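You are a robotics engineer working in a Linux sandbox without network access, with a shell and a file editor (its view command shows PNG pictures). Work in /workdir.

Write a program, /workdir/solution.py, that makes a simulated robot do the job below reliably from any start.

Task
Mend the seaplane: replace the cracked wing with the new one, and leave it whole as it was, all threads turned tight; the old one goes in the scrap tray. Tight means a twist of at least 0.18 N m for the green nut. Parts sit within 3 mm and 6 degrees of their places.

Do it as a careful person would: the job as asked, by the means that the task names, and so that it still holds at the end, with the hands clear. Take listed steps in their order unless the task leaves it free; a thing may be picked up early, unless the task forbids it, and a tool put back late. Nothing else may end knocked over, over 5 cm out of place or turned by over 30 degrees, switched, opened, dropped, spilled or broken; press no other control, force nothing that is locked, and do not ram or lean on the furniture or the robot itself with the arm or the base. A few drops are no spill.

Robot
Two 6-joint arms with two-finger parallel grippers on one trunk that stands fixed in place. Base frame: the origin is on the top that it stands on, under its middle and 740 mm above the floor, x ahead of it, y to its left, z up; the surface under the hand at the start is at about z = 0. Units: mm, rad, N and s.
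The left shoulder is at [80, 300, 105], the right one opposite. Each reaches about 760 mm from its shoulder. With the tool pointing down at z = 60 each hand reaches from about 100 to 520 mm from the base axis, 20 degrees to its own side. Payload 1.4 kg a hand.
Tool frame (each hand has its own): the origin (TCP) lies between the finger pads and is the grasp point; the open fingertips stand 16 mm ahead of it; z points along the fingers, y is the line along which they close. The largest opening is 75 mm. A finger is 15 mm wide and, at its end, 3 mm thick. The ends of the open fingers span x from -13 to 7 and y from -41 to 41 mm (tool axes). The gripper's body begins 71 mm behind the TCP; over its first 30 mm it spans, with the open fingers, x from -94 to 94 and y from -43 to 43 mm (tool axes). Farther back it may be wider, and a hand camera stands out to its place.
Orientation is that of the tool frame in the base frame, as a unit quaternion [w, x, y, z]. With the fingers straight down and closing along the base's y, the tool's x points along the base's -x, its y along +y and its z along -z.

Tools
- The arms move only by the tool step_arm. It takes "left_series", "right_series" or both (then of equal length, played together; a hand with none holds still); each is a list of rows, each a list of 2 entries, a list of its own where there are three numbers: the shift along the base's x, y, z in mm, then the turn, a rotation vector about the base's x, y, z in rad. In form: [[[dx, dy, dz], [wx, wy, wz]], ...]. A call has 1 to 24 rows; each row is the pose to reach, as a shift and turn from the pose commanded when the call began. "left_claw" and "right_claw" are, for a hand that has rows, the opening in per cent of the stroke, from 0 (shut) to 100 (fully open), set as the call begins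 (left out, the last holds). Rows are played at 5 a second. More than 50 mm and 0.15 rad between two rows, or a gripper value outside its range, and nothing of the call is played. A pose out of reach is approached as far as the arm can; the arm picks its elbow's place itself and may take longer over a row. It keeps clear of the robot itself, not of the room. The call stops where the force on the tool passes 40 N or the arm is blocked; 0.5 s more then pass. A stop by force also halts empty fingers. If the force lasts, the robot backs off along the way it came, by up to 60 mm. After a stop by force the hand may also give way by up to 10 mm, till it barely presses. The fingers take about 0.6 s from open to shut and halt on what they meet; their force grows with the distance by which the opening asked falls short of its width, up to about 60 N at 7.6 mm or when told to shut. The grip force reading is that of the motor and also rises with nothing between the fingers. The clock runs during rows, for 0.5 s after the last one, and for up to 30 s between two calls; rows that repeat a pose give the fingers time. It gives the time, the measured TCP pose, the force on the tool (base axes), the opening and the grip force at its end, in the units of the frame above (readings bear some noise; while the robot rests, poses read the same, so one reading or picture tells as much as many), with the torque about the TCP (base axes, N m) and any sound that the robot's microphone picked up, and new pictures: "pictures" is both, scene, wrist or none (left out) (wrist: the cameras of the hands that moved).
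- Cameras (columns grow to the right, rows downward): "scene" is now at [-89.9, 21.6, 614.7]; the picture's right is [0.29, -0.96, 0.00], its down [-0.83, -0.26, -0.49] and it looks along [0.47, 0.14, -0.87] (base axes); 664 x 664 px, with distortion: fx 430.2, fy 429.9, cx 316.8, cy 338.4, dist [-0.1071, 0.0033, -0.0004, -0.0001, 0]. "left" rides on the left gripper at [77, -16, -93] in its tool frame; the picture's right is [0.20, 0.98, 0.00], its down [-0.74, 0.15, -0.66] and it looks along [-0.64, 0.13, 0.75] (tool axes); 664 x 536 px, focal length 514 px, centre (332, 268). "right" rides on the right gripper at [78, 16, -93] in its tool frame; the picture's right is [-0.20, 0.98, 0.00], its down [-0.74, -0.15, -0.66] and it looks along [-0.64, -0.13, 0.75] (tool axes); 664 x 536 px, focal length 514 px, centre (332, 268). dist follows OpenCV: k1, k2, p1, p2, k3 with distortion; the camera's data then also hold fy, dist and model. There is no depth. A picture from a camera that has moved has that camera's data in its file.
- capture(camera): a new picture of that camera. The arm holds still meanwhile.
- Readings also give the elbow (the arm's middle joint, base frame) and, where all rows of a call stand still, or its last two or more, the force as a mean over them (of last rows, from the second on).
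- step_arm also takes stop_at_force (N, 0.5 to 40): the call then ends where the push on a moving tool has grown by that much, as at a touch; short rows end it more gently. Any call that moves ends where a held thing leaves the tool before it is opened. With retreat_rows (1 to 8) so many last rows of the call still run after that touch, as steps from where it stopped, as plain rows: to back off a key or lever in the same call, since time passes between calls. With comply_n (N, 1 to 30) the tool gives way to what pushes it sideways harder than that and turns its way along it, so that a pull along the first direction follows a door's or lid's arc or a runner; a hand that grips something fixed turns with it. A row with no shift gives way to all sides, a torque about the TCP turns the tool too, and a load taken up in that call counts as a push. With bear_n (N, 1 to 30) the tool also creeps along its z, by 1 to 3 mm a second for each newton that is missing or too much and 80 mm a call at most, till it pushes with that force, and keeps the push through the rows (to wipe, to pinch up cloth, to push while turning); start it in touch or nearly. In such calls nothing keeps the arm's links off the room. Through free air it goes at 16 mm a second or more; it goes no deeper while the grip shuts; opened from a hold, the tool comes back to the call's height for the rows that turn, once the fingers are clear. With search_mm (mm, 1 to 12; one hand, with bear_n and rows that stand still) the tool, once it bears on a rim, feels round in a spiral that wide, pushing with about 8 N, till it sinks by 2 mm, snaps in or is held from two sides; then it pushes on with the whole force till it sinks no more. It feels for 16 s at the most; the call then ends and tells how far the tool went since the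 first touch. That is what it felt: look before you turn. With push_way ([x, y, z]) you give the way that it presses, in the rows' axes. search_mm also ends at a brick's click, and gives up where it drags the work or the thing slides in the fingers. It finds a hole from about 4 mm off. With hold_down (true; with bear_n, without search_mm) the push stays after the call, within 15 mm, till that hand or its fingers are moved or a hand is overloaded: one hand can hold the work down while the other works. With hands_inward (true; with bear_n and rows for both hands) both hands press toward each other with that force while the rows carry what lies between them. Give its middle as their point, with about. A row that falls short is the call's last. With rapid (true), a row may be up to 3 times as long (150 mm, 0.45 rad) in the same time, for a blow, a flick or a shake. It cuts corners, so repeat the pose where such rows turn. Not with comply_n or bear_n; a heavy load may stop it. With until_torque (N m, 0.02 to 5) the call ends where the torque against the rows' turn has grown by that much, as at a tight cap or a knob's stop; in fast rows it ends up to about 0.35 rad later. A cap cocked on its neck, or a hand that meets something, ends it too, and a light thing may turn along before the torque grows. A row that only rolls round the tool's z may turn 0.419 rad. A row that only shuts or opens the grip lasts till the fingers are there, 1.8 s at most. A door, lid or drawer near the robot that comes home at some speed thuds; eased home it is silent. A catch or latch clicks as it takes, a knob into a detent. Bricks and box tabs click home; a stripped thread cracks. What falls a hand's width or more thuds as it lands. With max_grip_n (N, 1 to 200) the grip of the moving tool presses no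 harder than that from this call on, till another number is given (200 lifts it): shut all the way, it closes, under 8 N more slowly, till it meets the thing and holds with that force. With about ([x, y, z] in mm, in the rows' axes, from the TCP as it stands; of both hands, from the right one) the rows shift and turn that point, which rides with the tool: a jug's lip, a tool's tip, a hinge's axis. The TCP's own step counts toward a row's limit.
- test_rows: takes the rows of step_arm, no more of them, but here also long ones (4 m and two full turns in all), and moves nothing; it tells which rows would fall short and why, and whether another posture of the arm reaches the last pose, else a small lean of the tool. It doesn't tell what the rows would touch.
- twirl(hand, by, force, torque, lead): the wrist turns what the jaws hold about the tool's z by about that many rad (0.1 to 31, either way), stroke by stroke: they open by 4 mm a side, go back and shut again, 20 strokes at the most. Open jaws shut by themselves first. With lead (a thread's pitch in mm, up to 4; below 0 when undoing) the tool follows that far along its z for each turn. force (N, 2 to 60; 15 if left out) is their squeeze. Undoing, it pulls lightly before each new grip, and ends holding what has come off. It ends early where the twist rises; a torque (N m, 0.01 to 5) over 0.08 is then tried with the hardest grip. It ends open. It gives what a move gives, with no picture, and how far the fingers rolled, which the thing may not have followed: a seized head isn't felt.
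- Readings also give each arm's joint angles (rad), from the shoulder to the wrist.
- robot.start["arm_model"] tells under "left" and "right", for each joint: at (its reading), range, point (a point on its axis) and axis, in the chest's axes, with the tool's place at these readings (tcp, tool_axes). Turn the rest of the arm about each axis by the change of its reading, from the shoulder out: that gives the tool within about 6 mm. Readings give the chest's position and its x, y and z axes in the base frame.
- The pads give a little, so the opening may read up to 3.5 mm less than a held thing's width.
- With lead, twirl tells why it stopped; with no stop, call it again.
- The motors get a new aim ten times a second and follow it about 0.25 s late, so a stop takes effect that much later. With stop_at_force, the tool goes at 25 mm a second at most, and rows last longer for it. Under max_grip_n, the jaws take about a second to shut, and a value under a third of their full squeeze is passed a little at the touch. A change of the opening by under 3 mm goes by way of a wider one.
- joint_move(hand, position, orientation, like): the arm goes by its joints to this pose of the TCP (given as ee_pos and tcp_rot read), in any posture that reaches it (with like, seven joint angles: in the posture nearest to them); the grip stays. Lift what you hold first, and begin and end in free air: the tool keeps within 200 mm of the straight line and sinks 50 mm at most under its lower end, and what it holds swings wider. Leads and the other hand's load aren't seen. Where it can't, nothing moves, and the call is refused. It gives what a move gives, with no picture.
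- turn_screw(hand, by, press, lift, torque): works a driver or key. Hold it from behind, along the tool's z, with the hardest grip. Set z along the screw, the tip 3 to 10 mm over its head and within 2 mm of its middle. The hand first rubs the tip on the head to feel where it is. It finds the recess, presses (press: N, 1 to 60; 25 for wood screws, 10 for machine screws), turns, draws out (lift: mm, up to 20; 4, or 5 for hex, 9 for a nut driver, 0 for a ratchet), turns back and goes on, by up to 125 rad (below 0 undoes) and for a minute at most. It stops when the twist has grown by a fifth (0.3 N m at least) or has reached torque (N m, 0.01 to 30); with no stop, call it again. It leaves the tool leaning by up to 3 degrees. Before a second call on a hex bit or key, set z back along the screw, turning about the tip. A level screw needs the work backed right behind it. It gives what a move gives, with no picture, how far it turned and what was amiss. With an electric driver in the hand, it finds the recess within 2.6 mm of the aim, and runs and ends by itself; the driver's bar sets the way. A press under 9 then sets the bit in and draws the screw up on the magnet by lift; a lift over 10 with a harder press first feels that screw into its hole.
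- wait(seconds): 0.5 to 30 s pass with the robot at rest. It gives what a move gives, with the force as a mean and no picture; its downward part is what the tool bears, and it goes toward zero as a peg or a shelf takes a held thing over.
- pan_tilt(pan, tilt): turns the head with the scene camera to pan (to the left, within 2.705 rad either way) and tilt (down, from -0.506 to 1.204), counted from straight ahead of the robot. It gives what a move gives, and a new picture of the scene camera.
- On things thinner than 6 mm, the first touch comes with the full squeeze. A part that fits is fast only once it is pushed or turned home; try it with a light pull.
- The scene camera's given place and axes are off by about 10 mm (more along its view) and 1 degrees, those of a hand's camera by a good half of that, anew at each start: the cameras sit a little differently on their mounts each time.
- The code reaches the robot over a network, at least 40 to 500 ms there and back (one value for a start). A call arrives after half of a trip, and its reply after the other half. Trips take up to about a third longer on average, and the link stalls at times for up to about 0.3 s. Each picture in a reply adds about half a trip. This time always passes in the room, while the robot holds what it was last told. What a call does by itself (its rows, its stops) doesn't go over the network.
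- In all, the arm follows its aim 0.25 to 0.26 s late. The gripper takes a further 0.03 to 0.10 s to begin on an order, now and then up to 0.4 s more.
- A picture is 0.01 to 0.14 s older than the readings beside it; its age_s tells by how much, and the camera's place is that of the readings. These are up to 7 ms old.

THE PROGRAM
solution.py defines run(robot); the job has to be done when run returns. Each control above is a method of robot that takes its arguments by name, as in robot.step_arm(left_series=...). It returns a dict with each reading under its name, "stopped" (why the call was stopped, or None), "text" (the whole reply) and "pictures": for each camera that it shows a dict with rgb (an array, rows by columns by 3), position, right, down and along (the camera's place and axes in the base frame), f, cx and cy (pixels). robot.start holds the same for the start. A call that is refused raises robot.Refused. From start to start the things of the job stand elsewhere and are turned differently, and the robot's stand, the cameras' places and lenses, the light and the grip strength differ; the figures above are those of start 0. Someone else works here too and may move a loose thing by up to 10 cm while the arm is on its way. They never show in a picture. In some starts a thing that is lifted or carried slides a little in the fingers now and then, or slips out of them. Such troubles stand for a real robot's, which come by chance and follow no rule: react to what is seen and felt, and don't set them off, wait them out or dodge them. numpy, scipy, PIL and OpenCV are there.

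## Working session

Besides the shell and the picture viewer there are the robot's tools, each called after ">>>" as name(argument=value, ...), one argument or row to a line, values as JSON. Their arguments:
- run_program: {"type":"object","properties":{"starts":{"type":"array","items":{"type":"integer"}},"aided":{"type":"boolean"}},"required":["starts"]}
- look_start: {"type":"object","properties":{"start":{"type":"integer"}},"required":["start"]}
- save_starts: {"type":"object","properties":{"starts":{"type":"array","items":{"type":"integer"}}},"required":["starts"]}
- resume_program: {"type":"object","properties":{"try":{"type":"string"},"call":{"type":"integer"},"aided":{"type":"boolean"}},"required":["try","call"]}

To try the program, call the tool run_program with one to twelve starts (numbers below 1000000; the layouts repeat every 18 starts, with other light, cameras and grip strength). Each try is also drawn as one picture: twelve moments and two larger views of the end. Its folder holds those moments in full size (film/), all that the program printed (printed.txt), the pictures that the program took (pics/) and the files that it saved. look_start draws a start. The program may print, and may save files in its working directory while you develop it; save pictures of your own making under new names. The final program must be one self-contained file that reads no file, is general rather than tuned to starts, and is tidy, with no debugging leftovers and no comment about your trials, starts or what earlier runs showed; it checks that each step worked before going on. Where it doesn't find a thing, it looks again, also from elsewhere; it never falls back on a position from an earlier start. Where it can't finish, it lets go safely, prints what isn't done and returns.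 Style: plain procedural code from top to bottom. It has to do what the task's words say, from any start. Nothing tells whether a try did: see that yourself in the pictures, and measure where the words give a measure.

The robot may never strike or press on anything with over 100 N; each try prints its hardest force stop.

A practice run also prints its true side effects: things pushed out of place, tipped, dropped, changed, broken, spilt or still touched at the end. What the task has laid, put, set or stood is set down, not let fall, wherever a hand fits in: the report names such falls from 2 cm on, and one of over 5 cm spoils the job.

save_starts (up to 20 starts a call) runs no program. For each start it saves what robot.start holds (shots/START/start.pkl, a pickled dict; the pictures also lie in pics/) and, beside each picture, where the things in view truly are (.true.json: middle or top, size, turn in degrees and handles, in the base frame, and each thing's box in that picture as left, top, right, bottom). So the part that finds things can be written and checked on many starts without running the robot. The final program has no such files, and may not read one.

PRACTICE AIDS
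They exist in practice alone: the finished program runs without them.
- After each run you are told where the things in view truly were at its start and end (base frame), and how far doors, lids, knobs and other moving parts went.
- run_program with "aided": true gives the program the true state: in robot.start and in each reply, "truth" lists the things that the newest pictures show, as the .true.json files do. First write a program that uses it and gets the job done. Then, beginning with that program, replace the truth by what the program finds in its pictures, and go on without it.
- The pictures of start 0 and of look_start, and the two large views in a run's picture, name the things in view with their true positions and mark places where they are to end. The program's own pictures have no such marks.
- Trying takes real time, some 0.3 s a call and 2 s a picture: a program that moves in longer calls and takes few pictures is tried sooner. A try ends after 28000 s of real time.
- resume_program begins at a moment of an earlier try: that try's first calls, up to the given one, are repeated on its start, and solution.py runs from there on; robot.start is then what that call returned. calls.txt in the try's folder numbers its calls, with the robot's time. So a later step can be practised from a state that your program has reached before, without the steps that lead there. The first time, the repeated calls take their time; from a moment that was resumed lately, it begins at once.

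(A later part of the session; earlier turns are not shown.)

```bash
cd /workdir && cat src/60_carry.py
```

```text
# ---------------------------------------------------------------- taking and putting parts

NEARLY_DOWN = 13.0  # a part that has slid in the fingers, or the fingertips, may touch down so much early
HEAVY = 3.6  # N; more than any one part and the joints' friction, less than the whole plane


def tip_pose(lean, z):
    """The tool with its fingertips' lowest corner at the height z, leaning about the line they close along."""
    return frame(ry(-lean) @ DOWN, (0, 0, z + 5.5 * abs(np.sin(lean)))) @ at(z=-16)


def over(T, height):
    """The tool drawn back upward from T, square to the line along which its fingers close."""
    return at(*height * unit([0, 0, 1] - T[2, 1] * T[:3, 1])) @ T


def tip_height(name):
    """How deep the fingertips reach, in the part's frame."""
    return -4.5 if name in NUTS else -2.5


def fallen(name):
    return tilt_of(job.pose[name]) > 55 * DEG


def lying_frame(name):
    """For a part that has fallen over: a frame in it with z upward and y along its holes, and its half height."""
    shape, upward = SHAPES[name], job.pose[name][2, :3] * ['wing' not in name, 1, 0]
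    upward = unit(upward if name in NUTS else upward * (np.abs(upward) == np.abs(upward).max()))
    half = (shape['points'] @ upward + shape['bevel']).max()
    return frame(np.c_[np.cross([0, 0, 1], upward), [0, 0, 1], upward]), half


def grips(name):
    """The ways to hold a part, as (cost, hand, tool pose in the part's frame), the best first.

    Beside other things the fingers may be set off the middle, or less deep. On a part that slopes they
    are set uphill, so that the lower one stays off the table.
    """
    def hold(x, yaw, lean, aside, shallow):
        middle = base @ at(x, 0, 0, yaw)
        slope = np.clip(4 * (job.pose[name] @ middle)[2, 1], -1, 1)
        y = np.clip(slope + aside, -1, 1) * (gape(name) - span(name) - 6) / 2
        return middle @ at(0, y, 2.5 * abs(slope)) @ tip_pose(lean * DEG, tips + shallow)

    offsets = [0] if name in NUTS else [0, -12, 12, -30, 30] if name == 'cabin' else [0, -18, 18, -55, 55, -85, 85]
    base, tips, yaws = at(), tip_height(name), np.arange(0, 6.28, symmetry(name)) + 90 * DEG * (name in NUTS)
    asides, shallows = ([0], [0]) if name in job.on_plane else ([0, -1, 1], [0, 7, 13.5] if name == 'cabin' else [0])
    if fallen(name):
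        base, half = lying_frame(name)
        tips, yaws, shallows = half - 11, (0, np.pi), [0]
        offsets = offsets[:1 if half > 30 else None]
    ways = [(abs(lean) + 0.6 * abs(x) + 30 * abs(aside) + 3 * shallow, hand, hold(x, yaw, lean, aside, shallow))
            for x, yaw, lean, aside, shallow in product(offsets, yaws, range(-36, 37, 6), asides, shallows)
            for hand in HANDS]
    return sorted(ways, key=lambda way: way[0])


def span(name):
    """A part's width between the fingers."""
    return 2 * height_of(name) if name in job.pose and fallen(name) else THICKNESS[name]


def gape(name):
    return span(name) + (25 if name in NUTS else 17)


def way_out(pose, name):
    """How far a part at this pose must rise to be free."""
    local = inv(job.pose['body']) @ pose
    if np.hypot(local[0, 3], local[1, 3]) < 40 and local[2, 3] > 70:
        return STUD_TOP + height_of(name) + 9 - local[2, 3]
    return 45.0


def strain(hand, name, pose, hold):
    """The cost of gripping a part at a pose and lifting it; infinite where the hand can't."""
    T = pose @ hold
    top = up(T, way_out(pose, name) + 3)
    free = min(spare(hand, T), spare(hand, top)) / DEG
    if free < -1 or min(spare(hand, T), spare(hand, raised(hand, top, 0))) < 2.5 * DEG:
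        return np.inf
    doubt = max(0.0, -apply(pose, SHAPES[name]['points'])[:, 2].min()) + 2 * (tilt_of(pose) > 8 * DEG)
    points, need = hand_points(gape(name))
    if clearance(hand, up(T, doubt), points, need, [name]) < -1:
        return np.inf
    room = min(clearance(hand, over(up(T, doubt), height), points, need, [name]) for height in (6, 20, 35, 50))
    if min(room, clearance(hand, up(T, doubt) @ at(y=inv(hold)[1, 3]), *hand_points(span(name)), [name])) < -1:
        return np.inf
    inward = -SIDE[hand] * motor_angles(hand, T)[0] / DEG
    return (3 * max(0.0, 9 - free) + 3 * max(0.0, 6 - room) + 0.5 * max(0.0, inward - 60)
            + 0.03 * np.linalg.norm(T[:3, 3] - foot(hand)))


def room_round(name, pose):
    """The distance of a part at this pose from the nearest other thing."""
    return distance(apply(pose, shape_points(SHAPES[name])), [name]).min()


def can_be_taken(name, ways):
    """Whether a hand gets at a loose part in one of these ways, and nothing stands over it."""
    rooms = [room_round(name, up(job.pose[name], height)) for height in range(0, 50, 7)]
    return min(rooms) > min(rooms[0], 0) - 3 and choose_grip(name, [], ways) is not None


def choose_grip(name, goals, ways):
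    """The best of the ways, as (hand, hold), to bring a part from where it is to one of some poses, or None."""
    best, least = None, np.inf
    for cost, hand, hold in ways:
        total = cost + strain(hand, name, job.pose[name], hold) if cost < least else np.inf
        if total < least:
            total += min((strain(hand, name, goal, hold) for goal in goals), default=0)
            if total < least:
                best, least = (hand, hold), total
    return best


def from_rim(points):
    """How far points lie inside the bare part of the table."""
    cells = np.clip((points[..., :2] - [AREA[0], AREA[2]]) / CELL, 0, np.array(job.room.shape[::-1]) - 1).astype(int)
    return job.room[cells[..., 1], cells[..., 0]]


def free_spots(name):
    """Poses on bare table where a part may lie, clear of the work on the plane; the nearest first."""
    corners = shape_points(SHAPES[name])
    corners = corners[corners[:, 2] < 0][::2]
    grid = np.array(list(product(np.arange(110, 560, 20), np.arange(-540, 550, 20), [height_of(name)])))
    spots = []
    for yaw in np.arange(0, 360, 30) * DEG:
        points = grid[:, None] + corners @ rz(yaw).T
        free = from_rim(points).min(1) > 18
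        for plane, (along, radius) in product((job.pose['body'], job.home), ((0, 135), (110, 90))):
            free &= np.linalg.norm(points[..., :2] - apply(plane, [0, along, 0])[:2], axis=2).min(1) > radius
        spots += [at(*place, yaw) for place in grid[free]]
    return sorted(spots, key=lambda spot: np.linalg.norm(spot[:2, 3] - job.pose['body'][:2, 3]))


def choose_spot(hand, name, hold, takers=()):
    """A free spot near the plane where this hand can lay a part down, and one of the takers can grip it."""
    points, need = hand_points(OPEN)
    best, least = None, np.inf
    for spot in free_spots(name):
        cost, T = 0.1 * np.linalg.norm(spot[:2, 3] - job.pose['body'][:2, 3]), spot @ hold
        if cost > least:
            break
        if spare(hand, up(T, 60)) < 8 * DEG or np.linalg.norm(T[:2, 3] - foot(hand)[:2]) < 190:
            continue
        local = apply(inv(job.pose['body']) @ T, points)
        room = room_round(name, spot)
        if room < 18 or (np.hypot(local[:, 0], local[:, 1]) < 160)[local[:, 2] < 160].any():
            continue
        swing, *_, wrist = motor_angles(hand, T) / DEG
        cost += (2 * max(0.0, 36 - room) + 0.05 * abs(wrist - job.arm[hand].angles[5] / DEG)
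                 + 0.5 * max(0.0, -SIDE[hand] * swing - 45) + 0.5 * max(0.0, abs(spot[1, 3]) - 470)
                 + 0.5 * max(0.0, outreach(spot) - 400) + 60 * sum(gap(spot, bad)[0] < 80 for bad in job.shunned))
        if cost < least:
            cost += strain(hand, name, up(spot, NEARLY_DOWN), hold)
            cost += 2 * max(0.0, 30 - clearance(hand, up(T, 130), points, need, [name]))
        if cost < least:
            cost += min((strain(taker, name, spot, way) for _, taker, way in takers), default=0)
        if cost < least:
            best, least = spot, cost
    if best is None:
        raise Stuck(f'there is no free spot for the {name}')
    return best


def look_at(hand, name, doubt):
    """Note from a new picture where a part is; gives how far off its noted pose was."""
    before, view = job.pose[name], hand_view(hand)
    if not (follow_plane(view, doubt) if name in job.on_plane else sight_part(view, name, doubt)):
        raise Lost(name)
    far, angle = gap(before, job.pose[name])
    off = far + 40 * (tilt_of(inv(before) @ job.pose[name]) if name in NUTS else angle)
    if off > 16 and name not in job.on_plane:
        raise Lost(name)
    return off


def close_on(hand, name, force=40):
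    """Shut the jaws; tells whether they hold the part squarely."""
    arm = job.arm[hand]
    set_jaws(hand, 0, touching=True, max_grip_n=force)
    arm.grip = inv(where(hand)) @ job.pose[name]
    arm.grip[1, 3] = 0
    arm.span = span(name)
    return -4.0 < arm.width - arm.span < 1.5


def release(hand, width, strained=False):
    """Open the fingers, after easing off if the arm was pressing or pulling."""
    job.arm[hand].load = None
    if strained:
        glide(hand, where(hand), 4.0, touching=True)
    set_jaws(hand, width)


def let_go(hand, name, rise):
    """Open the jaws and lift the hand; a finger that lies under the part is drawn out first."""
    under = abs(where(hand)[2, 1]) > 0.5
    release(hand, job.arm[hand].width + 7 if under else gape(name), gap(where(hand), aimed(hand))[0] > 4.5)
    if under:
        glide(hand, where(hand) @ at(z=-30), 4.0)
    back_off(hand, rise)


def shun(ways, hand, hold):
    """The ways to hold a part, with those like this one set back."""
    return sorted(((cost + 40 * (other == hand and np.less(gap(way, hold), (25, 1)).all()), other, way)
                   for cost, other, way in ways), key=lambda way: way[0])


def anywhere():
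    """The goals of a part that has no set place to go to."""
    return []


def grasp(name, goals, ways):
    """Grip a part so that it can be brought to one of goals(). Gives the hand, or None if no grip will do."""
    near = max(15, height_of(name) - tip_height(name) + 5)
    for _ in range(5):
        choice = choose_grip(name, goals(), ways)
        if choice is None:
            return None
        hand, hold = choice
        high = STUD_TOP + 12 - job.pose[name][2, 3] - tip_height(name) if name in job.on_plane else 50
        travel(hand, raised(hand, over(job.pose[name] @ hold, near), high - near), gape(name), look=True)
        if look_at(hand, name, 7) > 12:
            continue
        glide(hand, over(job.pose[name] @ hold, near), 10.0, look=True)
        if look_at(hand, name, 3) < 4:
            T = job.pose[name] @ hold
            glide(hand, T, 4.0)
            settle(hand, T, 1.0, 3)
            if gap(where(hand), T)[0] < 3 and close_on(hand, name):
                return hand
            set_jaws(hand, gape(name))
            glide(hand, over(T, near), 6.0)
            ways = shun(ways, hand, hold)
        back_off(hand, high - near)
    raise Stuck(f'the {name} could not be gripped')


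def take(name, goals, ways):
    """Grip a part for one of the goals and lift it free. Gives the hand, or None if no grip will do."""
    for _ in range(4):
        hand = grasp(name, goals, ways)
        if hand is None or lift_free(hand, name, way_out(job.pose[name], name)):
            return hand
        let_go(hand, name, 40)
    raise Stuck(f'the {name} does not come free')


def plane_hangs(hand):
    """Whether a lifted nut has drawn the plane up: by a new picture or, if that shows too little, by the arm's sag."""
    plane = sight_plane(hand_view(hand), 8, 0.04)
    if plane is None:
        return where(hand)[2, 3] < aimed(hand)[2, 3] - 4
    return apply(plane.pose, [(-STUD_X, 0, 0), (STUD_X, 0, 0)])[:, 2].max() > 5


def lift_free(hand, name, rise):
    """Lift a gripped part straight up; if it sticks to something, set it back. Tells whether the part is free."""
    arm, pose, on_plane = job.arm[hand], job.pose[name], job.on_plane
    start, arm.load = pose @ inv(arm.grip), name
    job.on_plane = [part for part in on_plane if part != name]
    threaded = name in NUTS and pose[2, 3] > SEATED - 3
    slack = 5.5 if threaded else max(5.5, sag(hand, HEAVY))
    for height in np.linspace(9, rise, 1 + int(np.ceil((rise - 9) / (18 if name in on_plane else 50)))):
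        glide(hand, raised(hand, start, height), 4.0 if threaded or name in on_plane else 8.0, touching=True)
        if where(hand)[2, 3] < start[2, 3] + height - slack:
            break
    else:
        if not (threaded and plane_hangs(hand)):
            return True
    glide(hand, start, 3.0, touching=True)
    arm.load, job.pose[name], job.on_plane = None, pose, on_plane
    return False


def check_grip(hand, view):
    """Note from a picture how the part sits in the fingers now; it may have slid between their pads."""
    arm = job.arm[hand]
    name, hiding, across = arm.load, others([arm.load]), np.abs(inv(arm.grip)[:3, 1])
    best, worth = None, -1
    for doubt, x, z, tilt in [(3, 0, 0, 0), *product([6], (0, -8, 8), (0, -8, 8), (0, -0.13, 0.13))]:
        guess = where(hand) @ frame(ry(tilt), (x, 0, z)) @ arm.grip
        spread = np.r_[doubt - (doubt - 0.7) * across, (0.04 if name in NUTS else 0.02) + doubt * 0.012 * across]
        found = fit(view, [(SHAPES[name], at())], guess, spread, hiding, reach_for(view, guess[:3, 3], 3))
        if found.count * found.share > worth:
            best, worth = found, 1.1 * found.count * found.share
        if best.share > 0.7:
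            break
    if best.share > 0.55:
        job.pose[name], arm.grip = best.pose, inv(where(hand)) @ best.pose
    return best.share > 0.55


def lower(hand, goal, heights):
    """Bring the held part down over its goal through these heights, until it is blocked; tells whether it is down."""
    grip = job.arm[hand].grip
    T = goal @ inv(grip)
    for height in heights:
        drop = aimed(hand)[2, 3] - T[2, 3] - height
        stopped = glide(hand, raised(hand, T, height), max(2.0, drop / 4), touching=True)
        above = (where(hand) @ grip)[2, 3] - goal[2, 3]
        if stopped or above > max(height, 0) + 4:
            break
    return above < NEARLY_DOWN


def lay_down(hand, spot, posture=at()):
    """Set the held part down in this posture at a level spot and let go; tells whether it lies there."""
    arm, goal = job.arm[hand], spot @ posture
    name = arm.load
    if not get_to(hand, up(goal, 45) @ inv(arm.grip), None):
        return False
    check_grip(hand, hand_view(hand))
    if not lower(hand, goal, (30, 18, 6, -2)):
        back_off(hand, 45)
        return False
    job.pose[name] = spot
    let_go(hand, name, 35)
    look_at(hand, name, 4)
    return True


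def line_up(hand, place, gap_below):
    """Hold the part just over the studs' tips, in line with them; gives its goal, or None."""
    arm = job.arm[hand]
    name = arm.load
    high = STUD_TOP + height_of(name) - place[2, 3]
    travel(hand, raised(hand, job.pose['body'] @ place @ inv(arm.grip), high + gap_below + 3), look=True)
    for _ in range(5):
        view = hand_view(hand)
        before = job.pose['body'] @ place @ inv(arm.grip)
        if not check_grip(hand, view):
            return None
        if not follow_plane(view):
            refind_plane(name)
            return None
        T = job.pose['body'] @ place @ inv(arm.grip)
        far, angle = gap(before, T)
        if spare(hand, T) < 0 or spare(hand, raised(hand, T, high + gap_below)) < 0:
            return None
        if far > 10:
            travel(hand, raised(hand, T, high + gap_below + 3))
        else:
            settle(hand, raised(hand, T, high + gap_below), 0.8, 4)
        if far < 1.5 and angle < 2 * DEG:
            return job.pose['body'] @ place
    return None


def slide_on(hand, place):
    """Lower the held part over the two studs and let go; tells whether it went down."""
    arm = job.arm[hand]
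    name = arm.load
    high = STUD_TOP + height_of(name) - place[2, 3]
    for aside in ((0, 0), (0, 0), (1.5, 0), (-1.5, 0), (0, 1.5), (0, -1.5)):
        goal = line_up(hand, place, 6)
        if goal is None:
            continue
        heights = [high + 3.5, high + 1, high - 2, high - 6, *np.arange(high - 13, 5, -13), 2, -2]
        if lower(hand, goal @ at(*aside), heights):
            job.pose[name] = goal
            job.on_plane.append(name)
            let_go(hand, name, 30)
            return True
        glide(hand, raised(hand, goal @ inv(arm.grip), high + 9), 5.0)
    return False


def recover(name):
    """Lift the hands clear, and find the plane and a lost part again."""
    for hand, arm in job.arm.items():
        if not arm.parked:
            release(hand, max(arm.width, gape(name)))
            back_off(hand, 40)
    last = job.pose.pop(name) if name in job.pose and name not in job.on_plane else job.pose.get(name)
    near_studs = last is None or np.linalg.norm(last[:2, 3] - job.pose['body'][:2, 3]) < 70
    refind_plane(name)
    if name in job.on_plane:
        job.on_plane.remove(name)
        del job.pose[name]
    if not (near_studs and find_on_studs(name)):
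        locate(name, [] if last is None else [last])
        if last is not None:
            job.pose[name] = nearest_turn(name, job.pose[name], last)
        x, y, z = (inv(job.pose['body'] @ PLACES[name]) @ job.pose[name])[:3, 3]
        if name in NUTS and np.hypot(x, y) < 4 and z > -3:
            job.pose[name] = job.pose['body'] @ seat(name)
            job.on_plane.append(name)


def top_part():
    return max((name for name in job.on_plane if name not in NUTS), key=lambda name: PLACES[name][2, 3])


def slide_plane(goal):
    """Slide the plane over the table to a pose, holding it by its topmost part."""
    name = top_part()
    hand = grasp(name, lambda: [goal @ seat(name)], grips(name))
    if hand is None:
        raise Stuck('the seaplane is out of reach')
    T = goal @ seat(name) @ inv(job.arm[hand].grip)
    glide(hand, T, 4.0, touching=True)
    glide(hand, at(*np.clip((T - where(hand))[:2, 3], -16, 16)) @ T, 4.0, touching=True)
    put_plane(where(hand) @ job.arm[hand].grip @ inv(job.pose[name]) @ job.pose['body'])
    release(hand, gape(name), strained=True)
    back_off(hand, 35)
    look_at(hand, name, 7)


def room_for(name):
    """The nearest pose to which the plane can be slid so that a hand gets at a part beside it, or None."""
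    def uncovers(pose):
        put_plane(pose)
        free = can_be_taken(name, plain)
        put_plane(here)
        return free

    def room(pose):
        return distance(apply(pose, points), job.on_plane).min()

    here, handle, plain = job.pose['body'], top_part(), [way for way in grips(name) if way[0] < 40]
    points = np.vstack([apply(PLACES[part], SHAPES[part]['points'][::3]) for part in job.on_plane])
    least, rides = min(10, room(here) - 2), apply(job.pose[name], SHAPES[name]['points'])[:, 2].min() > 40
    if handle == 'body' or rides or not uncovers(at(1000) @ here):
        return None
    moves = product((35, 60, 90, 120, 150), (0, -20, 20, -40, 40, -60, 60), np.arange(0, 360, 30) * DEG)
    for far, yaw, way in sorted(moves, key=lambda move: move[0] + 1.5 * abs(move[1])):
        goal = at(far * np.cos(way), far * np.sin(way)) @ here @ at(yaw=yaw * DEG)
        if (all(room(blend(here, goal, share)) > least for share in np.linspace(1, 0.1, 10))
                and uncovers(blend(here, goal, 0.7)) and uncovers(goal)
                and choose_grip(handle, [goal @ seat(handle)], grips(handle))):
            return goal
    return None


def nudge(name):
    """Push a part toward open room in easy reach with the shut fingertips; tells whether a hand could do that."""
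    pose, far = job.pose[name], 30 + 0.6 * SHAPES[name]['boxes'][0, 1]
    ways = [rz(yaw_of(pose) + k * 15 * DEG)[:, 0] for k in range(24)]
    rooms = np.minimum([[room_round(name, at(*way * by) @ pose) for by in np.linspace(0, far, 6)] for way in ways], 40)
    awkward = np.array([max(0.0, abs(outreach(at(*way * far) @ pose) - 310) - 100) for way in ways])
    for k in np.argsort(3 * awkward - rooms.sum(1)):
        if rooms[k].min() < min(rooms[k, 0], 10) - 3 or awkward[k] > max(40, awkward.mean()):
            continue
        eye = pose[:3, 3] - 200 * ways[k]
        behind = eye + (cast([(SHAPES[name], at(*-eye) @ pose)], ways[k][None])[0][0] - 13) * ways[k]
        for lean, yaw, hand in product((0, 12, -12, 24, 36), range(0, 360, 30), HANDS):
            T = at(*behind, yaw * DEG) @ tip_pose(lean * DEG, -2)
            end = at(*ways[k] * (far + 13)) @ T
            stations = [(up(T, 20), ()), (up(T, 45), ()), (T, ()), (blend(T, end, 0.5), [name]), (end, [name]),
                        (up(end, 35), [name])]
            if all(spare(hand, X) > 4 * DEG and clearance(hand, X, *hand_points(0), but) > 0 for X, but in stations):
                set_jaws(hand, 0)
                travel(hand, up(T, 45))
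                if not glide(hand, T, 6.0):
                    glide(hand, end, 4.0)
                back_off(hand, 35)
                return True
    return False


def fetch_out(name, rather_push):
    """Free a part that lies hemmed in: push it, or slide the plane away from it for a while."""
    stood, aside = job.pose['body'], room_for(name)
    if (aside is None or rather_push) and nudge(name):
        raise Lost(name)
    if aside is not None:
        slide_plane(aside)
    put_aside(take_for(name, anywhere, grips(name)))
    if aside is not None:
        slide_plane(stood)


def keep_trying(name, done, attempt):
    """Repeat an attempt on a part until its aim is reached; a part that is lost or has fallen over is seen to."""
    lost, stuck, setbacks, fetches = name not in job.pose, False, 0, 0
    for _ in range(14):
        try:
            for hand in HANDS:
                if stuck and job.arm[hand].load:
                    put_aside(hand)
            if lost or stuck:
                recover(name)
            lost = stuck = False
            if done():
                return
            if name not in job.on_plane and not can_be_taken(name, grips(name)):
                fetches += 1
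                fetch_out(name, rather_push=fetches % 2 == 0)
            elif fallen(name):
                put_aside(take_for(name, anywhere, grips(name)))
            else:
                attempt()
        except Lost:
            lost, stuck = True, False
        except Stuck:
            stuck, setbacks = True, setbacks + 1
            if setbacks == 3:
                raise
    if lost or stuck or not done():
        raise Stuck(f'the work on the {name} did not succeed')


def tipping_posture(name):
    """The pose, relative to lying flat, in which a fallen part is set on an edge so that it tips upright."""
    (lie, half), roll, height = lying_frame(name), 55 * DEG, height_of(name)
    yaw = -yaw_of(frame(rx(90 * DEG)) @ inv(lie))
    return at(z=half * np.cos(roll) + height * np.sin(roll) - height, yaw=yaw) @ frame(rx(roll)) @ inv(lie)


def put_aside(hand, takers=()):
    """Lay the held part flat on a free spot of the table."""
    arm = job.arm[hand]
    name = arm.load
    posture = tipping_posture(name) if abs(arm.grip[1, 2]) > 0.7 else at()
    for _ in range(3):
        note_bare_table(scene_view(0.6 * SIDE[hand]))
        spot = choose_spot(hand, name, posture @ inv(arm.grip), takers)
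        if lay_down(hand, spot, posture):
            return
        job.shunned.append(spot)
    raise Stuck(f'the {name} could not be laid down')


def lies_free(name):
    """Whether a part lies flat on the table, clear of the plane and of the tray."""
    pose = job.pose[name]
    return (name not in job.on_plane and tilt_of(pose) < 8 * DEG and pose[2, 3] < height_of(name) + 7
            and np.linalg.norm(pose[:2, 3] - job.pose['body'][:2, 3]) > 135 and not in_tray(name))


def take_off(name):
    """Take a part off the plane and lay it on the table."""
    def attempt():
        if name in NUTS and name in job.on_plane:
            put_aside(unscrew(name))
        else:
            put_aside(take_for(name, anywhere, grips(name)))

    keep_trying(name, lambda: lies_free(name), attempt)


def take_for(name, goals, ways):
    """Take a part in one of these ways for one of the goals, first laying it elsewhere if need be."""
    hand = take(name, goals, ways)
    if hand is None:
        hand = take(name, anywhere, grips(name))
        if hand is not None:
            put_aside(hand, [(cost, taker, hold) for cost, taker, hold in ways
                             if min((strain(taker, name, goal, hold) for goal in goals()), default=0) < np.inf][:12])
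            hand = take(name, goals, ways)
    if hand is None:
        raise Stuck(f'the {name} is out of reach')
    return hand


def easiest(hand, goals):
    """The goal to which the hand brings its part most easily."""
    name, hold = job.arm[hand].load, inv(job.arm[hand].grip)
    return min(goals, key=lambda goal: (strain(hand, name, goal, hold), -spare(hand, goal @ hold)))


def in_tray(name):
    x, y, z = np.abs(apply(inv(job.pose['tray']) @ job.pose[name], shape_points(SHAPES[name]))).max(0)
    return x < 160 and y < 55 and z < 12 + 2 * height_of(name)


def scrap(name):
    """Lay a part in the tray."""
    def goals():
        return [job.pose['tray'] @ at(0, 0, 4 + height_of(name), yaw) for yaw in (0, np.pi)]

    def attempt():
        hand = take_for(name, goals, grips(name))
        if not lay_down(hand, easiest(hand, goals())):
            put_aside(hand)
        find_tray()

    find_tray()
    keep_trying(name, lambda: in_tray(name), attempt)


def put_on(name):
    """Bring a part to its place on the studs. After a miss, another way of holding it is preferred."""
    missed = []

    def goals():
        return [job.pose['body'] @ PLACES[name] @ at(yaw=yaw) for yaw in (0, np.pi)[:1 + (name == 'new wing')]]

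    def attempt():
        ways = grips(name)
        for hand, hold in missed:
            ways = shun(ways, hand, hold)
        hand = take_for(name, goals, ways)
        if not slide_on(hand, inv(job.pose['body']) @ easiest(hand, goals())):
            missed.append((hand, inv(job.arm[hand].grip)))
            put_aside(hand)
        elif not sight_on_studs(hand_view(hand), name):
            raise Lost(name)

    keep_trying(name, lambda: name in job.on_plane, attempt)
```

```bash
cd /workdir && cat src/80_run.py && ls runs/040_start400 runs/040_start400/pics | head -80 && cat dev/fing.py dev/hook.py
```

```text
# ---------------------------------------------------------------- the job

def begin(robot):
    job.robot, job.scene_mount = robot, at()
    job.arm = {hand: SimpleNamespace(offsets=np.zeros(6), stand=at(), angles=np.zeros(6), ahead=np.zeros(6), width=OPEN,
                                     mount=usual_mount(hand), mount_by_fingers=usual_mount(hand),
                                     parked=True, load=None, grip=None, span=None) for hand in HANDS}
    job.pose, job.tight = {'robot': at(), 'left arm': at(*foot('left')), 'right arm': at(*foot('right'))}, {}
    job.on_plane = [name for name in PLACES if name != 'new wing']
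    job.bare, job.shunned, job.glimpses = np.uint8(0), [], deque(maxlen=3)
    take_in(dict(robot.start, pictures={}))
    for arm in job.arm.values():
        arm.aim = arm.angles


def take_apart(name):
    """Take a part off. One that falls where no hand gets at it is left until the wings are out of the way."""
    try:
        take_off(name)
    except Stuck:
        if name in job.on_plane or any(arm.load for arm in job.arm.values()):
            raise


def gather():
    for name in NUTS + ('yellow wing', 'cabin'):
        take_off(name)


def set_down_here(hand):
    """Lower the held part until it rests on something, and let go."""
    name = job.arm[hand].load
    pose = where(hand) @ job.arm[hand].grip
    height = apply(pose, shape_points(SHAPES[name]))[:, 2].min()
    lower(hand, up(pose, -height), [*np.arange(height - 6, 0, -6), -2])
    let_go(hand, name, 40)


def leave_safely():
    """Put down whatever is held and take the hands out of the way."""
    for hand, arm in job.arm.items():
        for way in (put_aside, set_down_here):
            with suppress(Exception):
                if arm.load:
                    way(hand)
        with suppress(Exception):
            if not arm.parked:
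                release(hand, arm.width + 20, strained=True)
                back_off(hand, 40)
                park(hand)


STEPS = [('find the things', survey),
         ('take off the first nut', take_apart, 'first nut'),
         ('take off the second nut', take_apart, 'second nut'),
         ('take off the yellow wing', take_apart, 'yellow wing'),
         ('take off the cabin', take_apart, 'cabin'),
         ('lay the cracked wing in the scrap tray', scrap, 'cracked wing'),
         ('have all parts at hand', gather),
         ('put on the new wing', put_on, 'new wing'),
         ('put on the cabin', put_on, 'cabin'),
         ('put on the yellow wing', put_on, 'yellow wing'),
         ('screw on the first nut', screw_on, 'first nut'),
         ('screw on the second nut', screw_on, 'second nut'),
         ('turn the seaplane back', straighten, 12 * DEG, 9 * DEG),
         ('tighten the first nut', tighten, 'first nut'),
         ('tighten the second nut', tighten, 'second nut'),
         ('set the seaplane straight', straighten, 0, 22 * DEG),
         ('check the nuts', check_nuts),
         ('fold the arms away', park_both)]


def run(robot):
    begin(robot)
    for k, (_, step, *what) in enumerate(STEPS):
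        try:
            step(*what)
        except Exception as trouble:
            print(f'Stopped: {trouble}. Not done: ' + '; '.join(words for words, *_ in STEPS[k:]) + '.')
            leave_safely()
            return
    print('The seaplane is mended: the new wing is on, both nuts are tight, the cracked wing is in the tray.')
runs/040_start400:
calls.txt
film
film.png
pics
printed.txt
solution.py

runs/040_start400/pics:
000_left.json
000_left.png
000_right.json
000_right.png
000_scene.json
000_scene.png
006_scene.json
006_scene.png
007_left.json
007_left.png
009_left.json
009_left.png
010_left.json
010_left.png
012_left.json
012_left.png
013_left.json
013_left.png
015_left.json
015_left.png
017_left.json
017_left.png
020_right.json
020_right.png
021_right.json
021_right.png
023_right.json
023_right.png
024_right.json
024_right.png
026_right.json
026_right.png
027_right.json
027_right.png
029_right.json
029_right.png
034_scene.json
034_scene.png
035_scene.json
035_scene.png
036_scene.json
036_scene.png
037_scene.json
037_scene.png
038_left.json
038_left.png
042_right.json
042_right.png
045_right.json
045_right.png
053_right.json
053_right.png
064_right.json
064_right.png
075_right.json
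075_right.png
085_right.json
085_right.png
095_right.json
095_right.png
105_right.json
105_right.png
114_right.json
114_right.png
122_right.json
122_right.png
131_right.json
131_right.png
140_right.json
140_right.png
149_right.json
import json,glob,sys
exec(open('/workdir/solution.py').read())
def load(f):
    p=json.load(open(f[:-4]+'.json')); p['rgb']=cv2.imread(f)[:,:,::-1]; return make_view(p)
def fj(w=74.9): return [(FINGERS[s], at(y=s*w/2)) for s in (-1,1)]
def draw(view,pose,col,im):
    cam=inv(view['pose']); things=[(s,cam@pose@X) for s,X in fj()]
    for s,T in things:
        _,px,n,p=outline(view,s,T,things)
        for u in px: cv2.circle(im,tuple((u*16).astype(int)),24,col,-1,cv2.LINE_AA,4)


# ---- dev hook
import pickle, time, traceback, os, json
np.set_printoptions(precision=1, suppress=True, linewidth=250)
STEP = [0]; LOGF = open('log.txt', 'w'); CALLS = []; DRAW = [True]; DEPTH = [0]; LAST = {}; BASE = [0]
def log(*a): print(f'[{BASE[0] + len(CALLS)}]' + ' ' * DEPTH[0], *a, file=LOGF, flush=True)
def D6(T): return untwist(T) * [1, 1, 1, 57.3, 57.3, 57.3]
def P4(T): return np.r_[T[:3, 3], yaw_of(T) / DEG, tilt_of(T) / DEG]
def short(a):
    if isinstance(a, np.ndarray) and a.shape == (4, 4): return str(P4(a))
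    if isinstance(a, (float, np.floating)): return f'{a:.2f}'
    if isinstance(a, (tuple, list)): return '(' + ','.join(short(b) for b in a[:8]) + ')'
    if isinstance(a, dict) or callable(a) or isinstance(a, SimpleNamespace): return '.'
    return str(a)
_order = order
def order(tool, **how):
    r = _order(tool, **how)
    CALLS.append((tool, how, {k: v for k, v in r.items() if k != 'pictures'}))
    extra = [l for l in r['text'].split('\n') if not l.startswith(('left_', 'right_', 'chest', 'head', 'time_s', 'truth', 'left joints', 'right joints')) and l.strip() and 'picture' not in l]
    if r.get('stopped') or extra: log('!!', tool, r.get('stopped'), '|', ' '.join(extra)[:300])
    if r.get('pictures') and 'truth' in r:
        now = {}
        for t in r['truth']:
            if 'centre' in t and t['name'] != 'seaplane leaflet': now.setdefault(t['name'], []).append(tuple(int(v) for v in (*t['centre'], t['yaw'], t['tilt'])))
        ch = {k[:10]: v for k, v in now.items() if LAST.get(k) != v}; LAST.update(now)
        if ch: log('TRUTH', ch)
    return r
_fit = fit; NF = [0]; FITS = []
def named(things): return [(next(k for k, v in {**SHAPES, **FINGERS}.items() if v is s), X) for s, X in things]
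def draw_fit(view, group, pose, others=()):
    im = (view['rgb'][:, :, ::-1] * 255).astype(np.uint8).copy(); cam = inv(view['pose'])
    things = [(s, cam @ pose @ X) for s, X in group] + [(s, cam @ X) for s, X in others] + view['fingers']
    for s, X in group:
        _, px, n, paints = outline(view, s, cam @ pose @ X, things)
        if len(px):
            q, ok = find_edges(view, px, n, paints, 3); ok &= np.abs(((q - px) * n).sum(1)) < 1.3
            for u, g in zip(px, ok): cv2.circle(im, tuple((u * 16).astype(int)), 20, (255, 255, 0) if g else (255, 0, 255), -1, cv2.LINE_AA, 4)
    return im
def fit(view, group, guess, spread, others=(), reach=12, play=None):
    f = _fit(view, group, guess, spread, others, reach, play); NF[0] += 1
    if len(group) == 1 and reach == 12: return f
    log(f'fit#{NF[0]} n{len(group)} r{int(reach)} {f.count}={f.share:.2f} d', D6(inv(guess) @ f.pose))
    FITS.append(dict(n=NF[0], call=len(CALLS) - 1, pose=view['pose'], fingers=named(view['fingers']), group=named(group), guess=guess, spread=spread, others=named(others), reach=reach, play=play, result=f.pose, share=f.share))
    if DRAW[0]: cv2.imwrite(f'f{NF[0]:03d}.jpg', draw_fit(view, [(s, X) for (s, _), X in zip(group, f.places)], f.pose, others), [1, 80])
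    return f
def hand_state(h):
    n = job.now; return f"{h[0]} {P4(where(h))} F{np.array(n[h + '_force'])} Mz {n[h + '_moment'][2]:.2f} w{n[h + '_grip_width']}"
def traced(name, after=None):
    f = globals()[name]
    def g(*a, **k):
        if not after: log(name, *[short(b) for b in a])
        DEPTH[0] += 1
        try: r = f(*a, **k)
        except Exception as e: DEPTH[0] -= 1; log(name, 'RAISED', repr(e)); raise
        DEPTH[0] -= 1
        if after: log(name, '=', short(r), after(*a))
        return r
    globals()[name] = g
def _err(h, goal, *a): return f"{hand_state(h)} err{np.r_[where(h)[:3, 3] - goal[:3, 3], gap(where(h), goal)[1] / DEG]} spare {spare(h, goal) / DEG:.0f}"
for n in 'nudge fetch_out slide_plane grasp bear_and_turn straighten take lay_down line_up slide_on recover locate put_aside reach_nut unscrew start_thread lift_free lower refind_plane take_for'.split():
    if n in globals(): traced(n)
def _rows(h, path, *a): return f"n{len(path)} " + _err(h, true_pose(h, path[-1]))
traced('play_rows', _rows)
for n in 'room_for choose_grip choose_spot choose_turner look_at sight_part plane_hangs find_on_studs check_grip find_furniture'.split(): traced(n, lambda *a: '')
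traced('twist_on_nut', lambda h: f"Fz {job.now[h + '_force'][2]} plane {yaw_of(inv(job.home) @ job.pose['body']) / DEG:.1f}")
traced('close_on', lambda h, *a: hand_state(h)); traced('sight_on_studs', lambda v, n: n in job.pose and f"AT {P4(inv(job.pose['body']) @ job.pose[n])} z {job.pose[n][2, 3]:.2f} drift {P4(inv(job.home) @ job.pose['body'])}")
def checkpoint(name):
    pickle.dump(({k: v for k, v in vars(job).items() if k not in ('robot', 'now', 'glimpses')}, BASE[0] + len(CALLS)), open(f'job{name}.pkl', 'wb'))
def restore(robot, path):
    d, BASE[0] = pickle.load(open('/workdir/runs/' + path, 'rb')); vars(job).update(d); job.glimpses = deque(maxlen=3); job.robot = robot; take_in(dict(robot.start, pictures={}))
RESUME = None; STOP = 99
def run(robot):
    t0 = time.time(); first = 0
    try:
        if RESUME: restore(robot, f'{RESUME[0]}/job{RESUME[1]}.pkl'); first = RESUME[1]
        else: begin(robot)
        for k, (_, step, *what) in list(enumerate(STEPS))[first:STOP]:
            STEP[0] = k; checkpoint(k); log('=====', k, step.__name__, *what, 'sim', job.now['time_s'], 'real', round(time.time() - t0)); DRAW[0] = k > 0
            step(*what)
            if k == 0: log('SURVEY', {n: P4(p) for n, p in job.pose.items() if n in ('body', 'tray', 'leaflet', 'new wing')})
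    except Exception: checkpoint('X'); log(traceback.format_exc()); print('EXC', traceback.format_exc().split('\n')[-2]); leave_safely()
    finally:
        log('END real', round(time.time() - t0), 'cpu', round(time.process_time()), 'sim', job.now['time_s']); pickle.dump(CALLS, open('calls.pkl', 'wb')); pickle.dump(FITS, open('fits.pkl', 'wb'))
```

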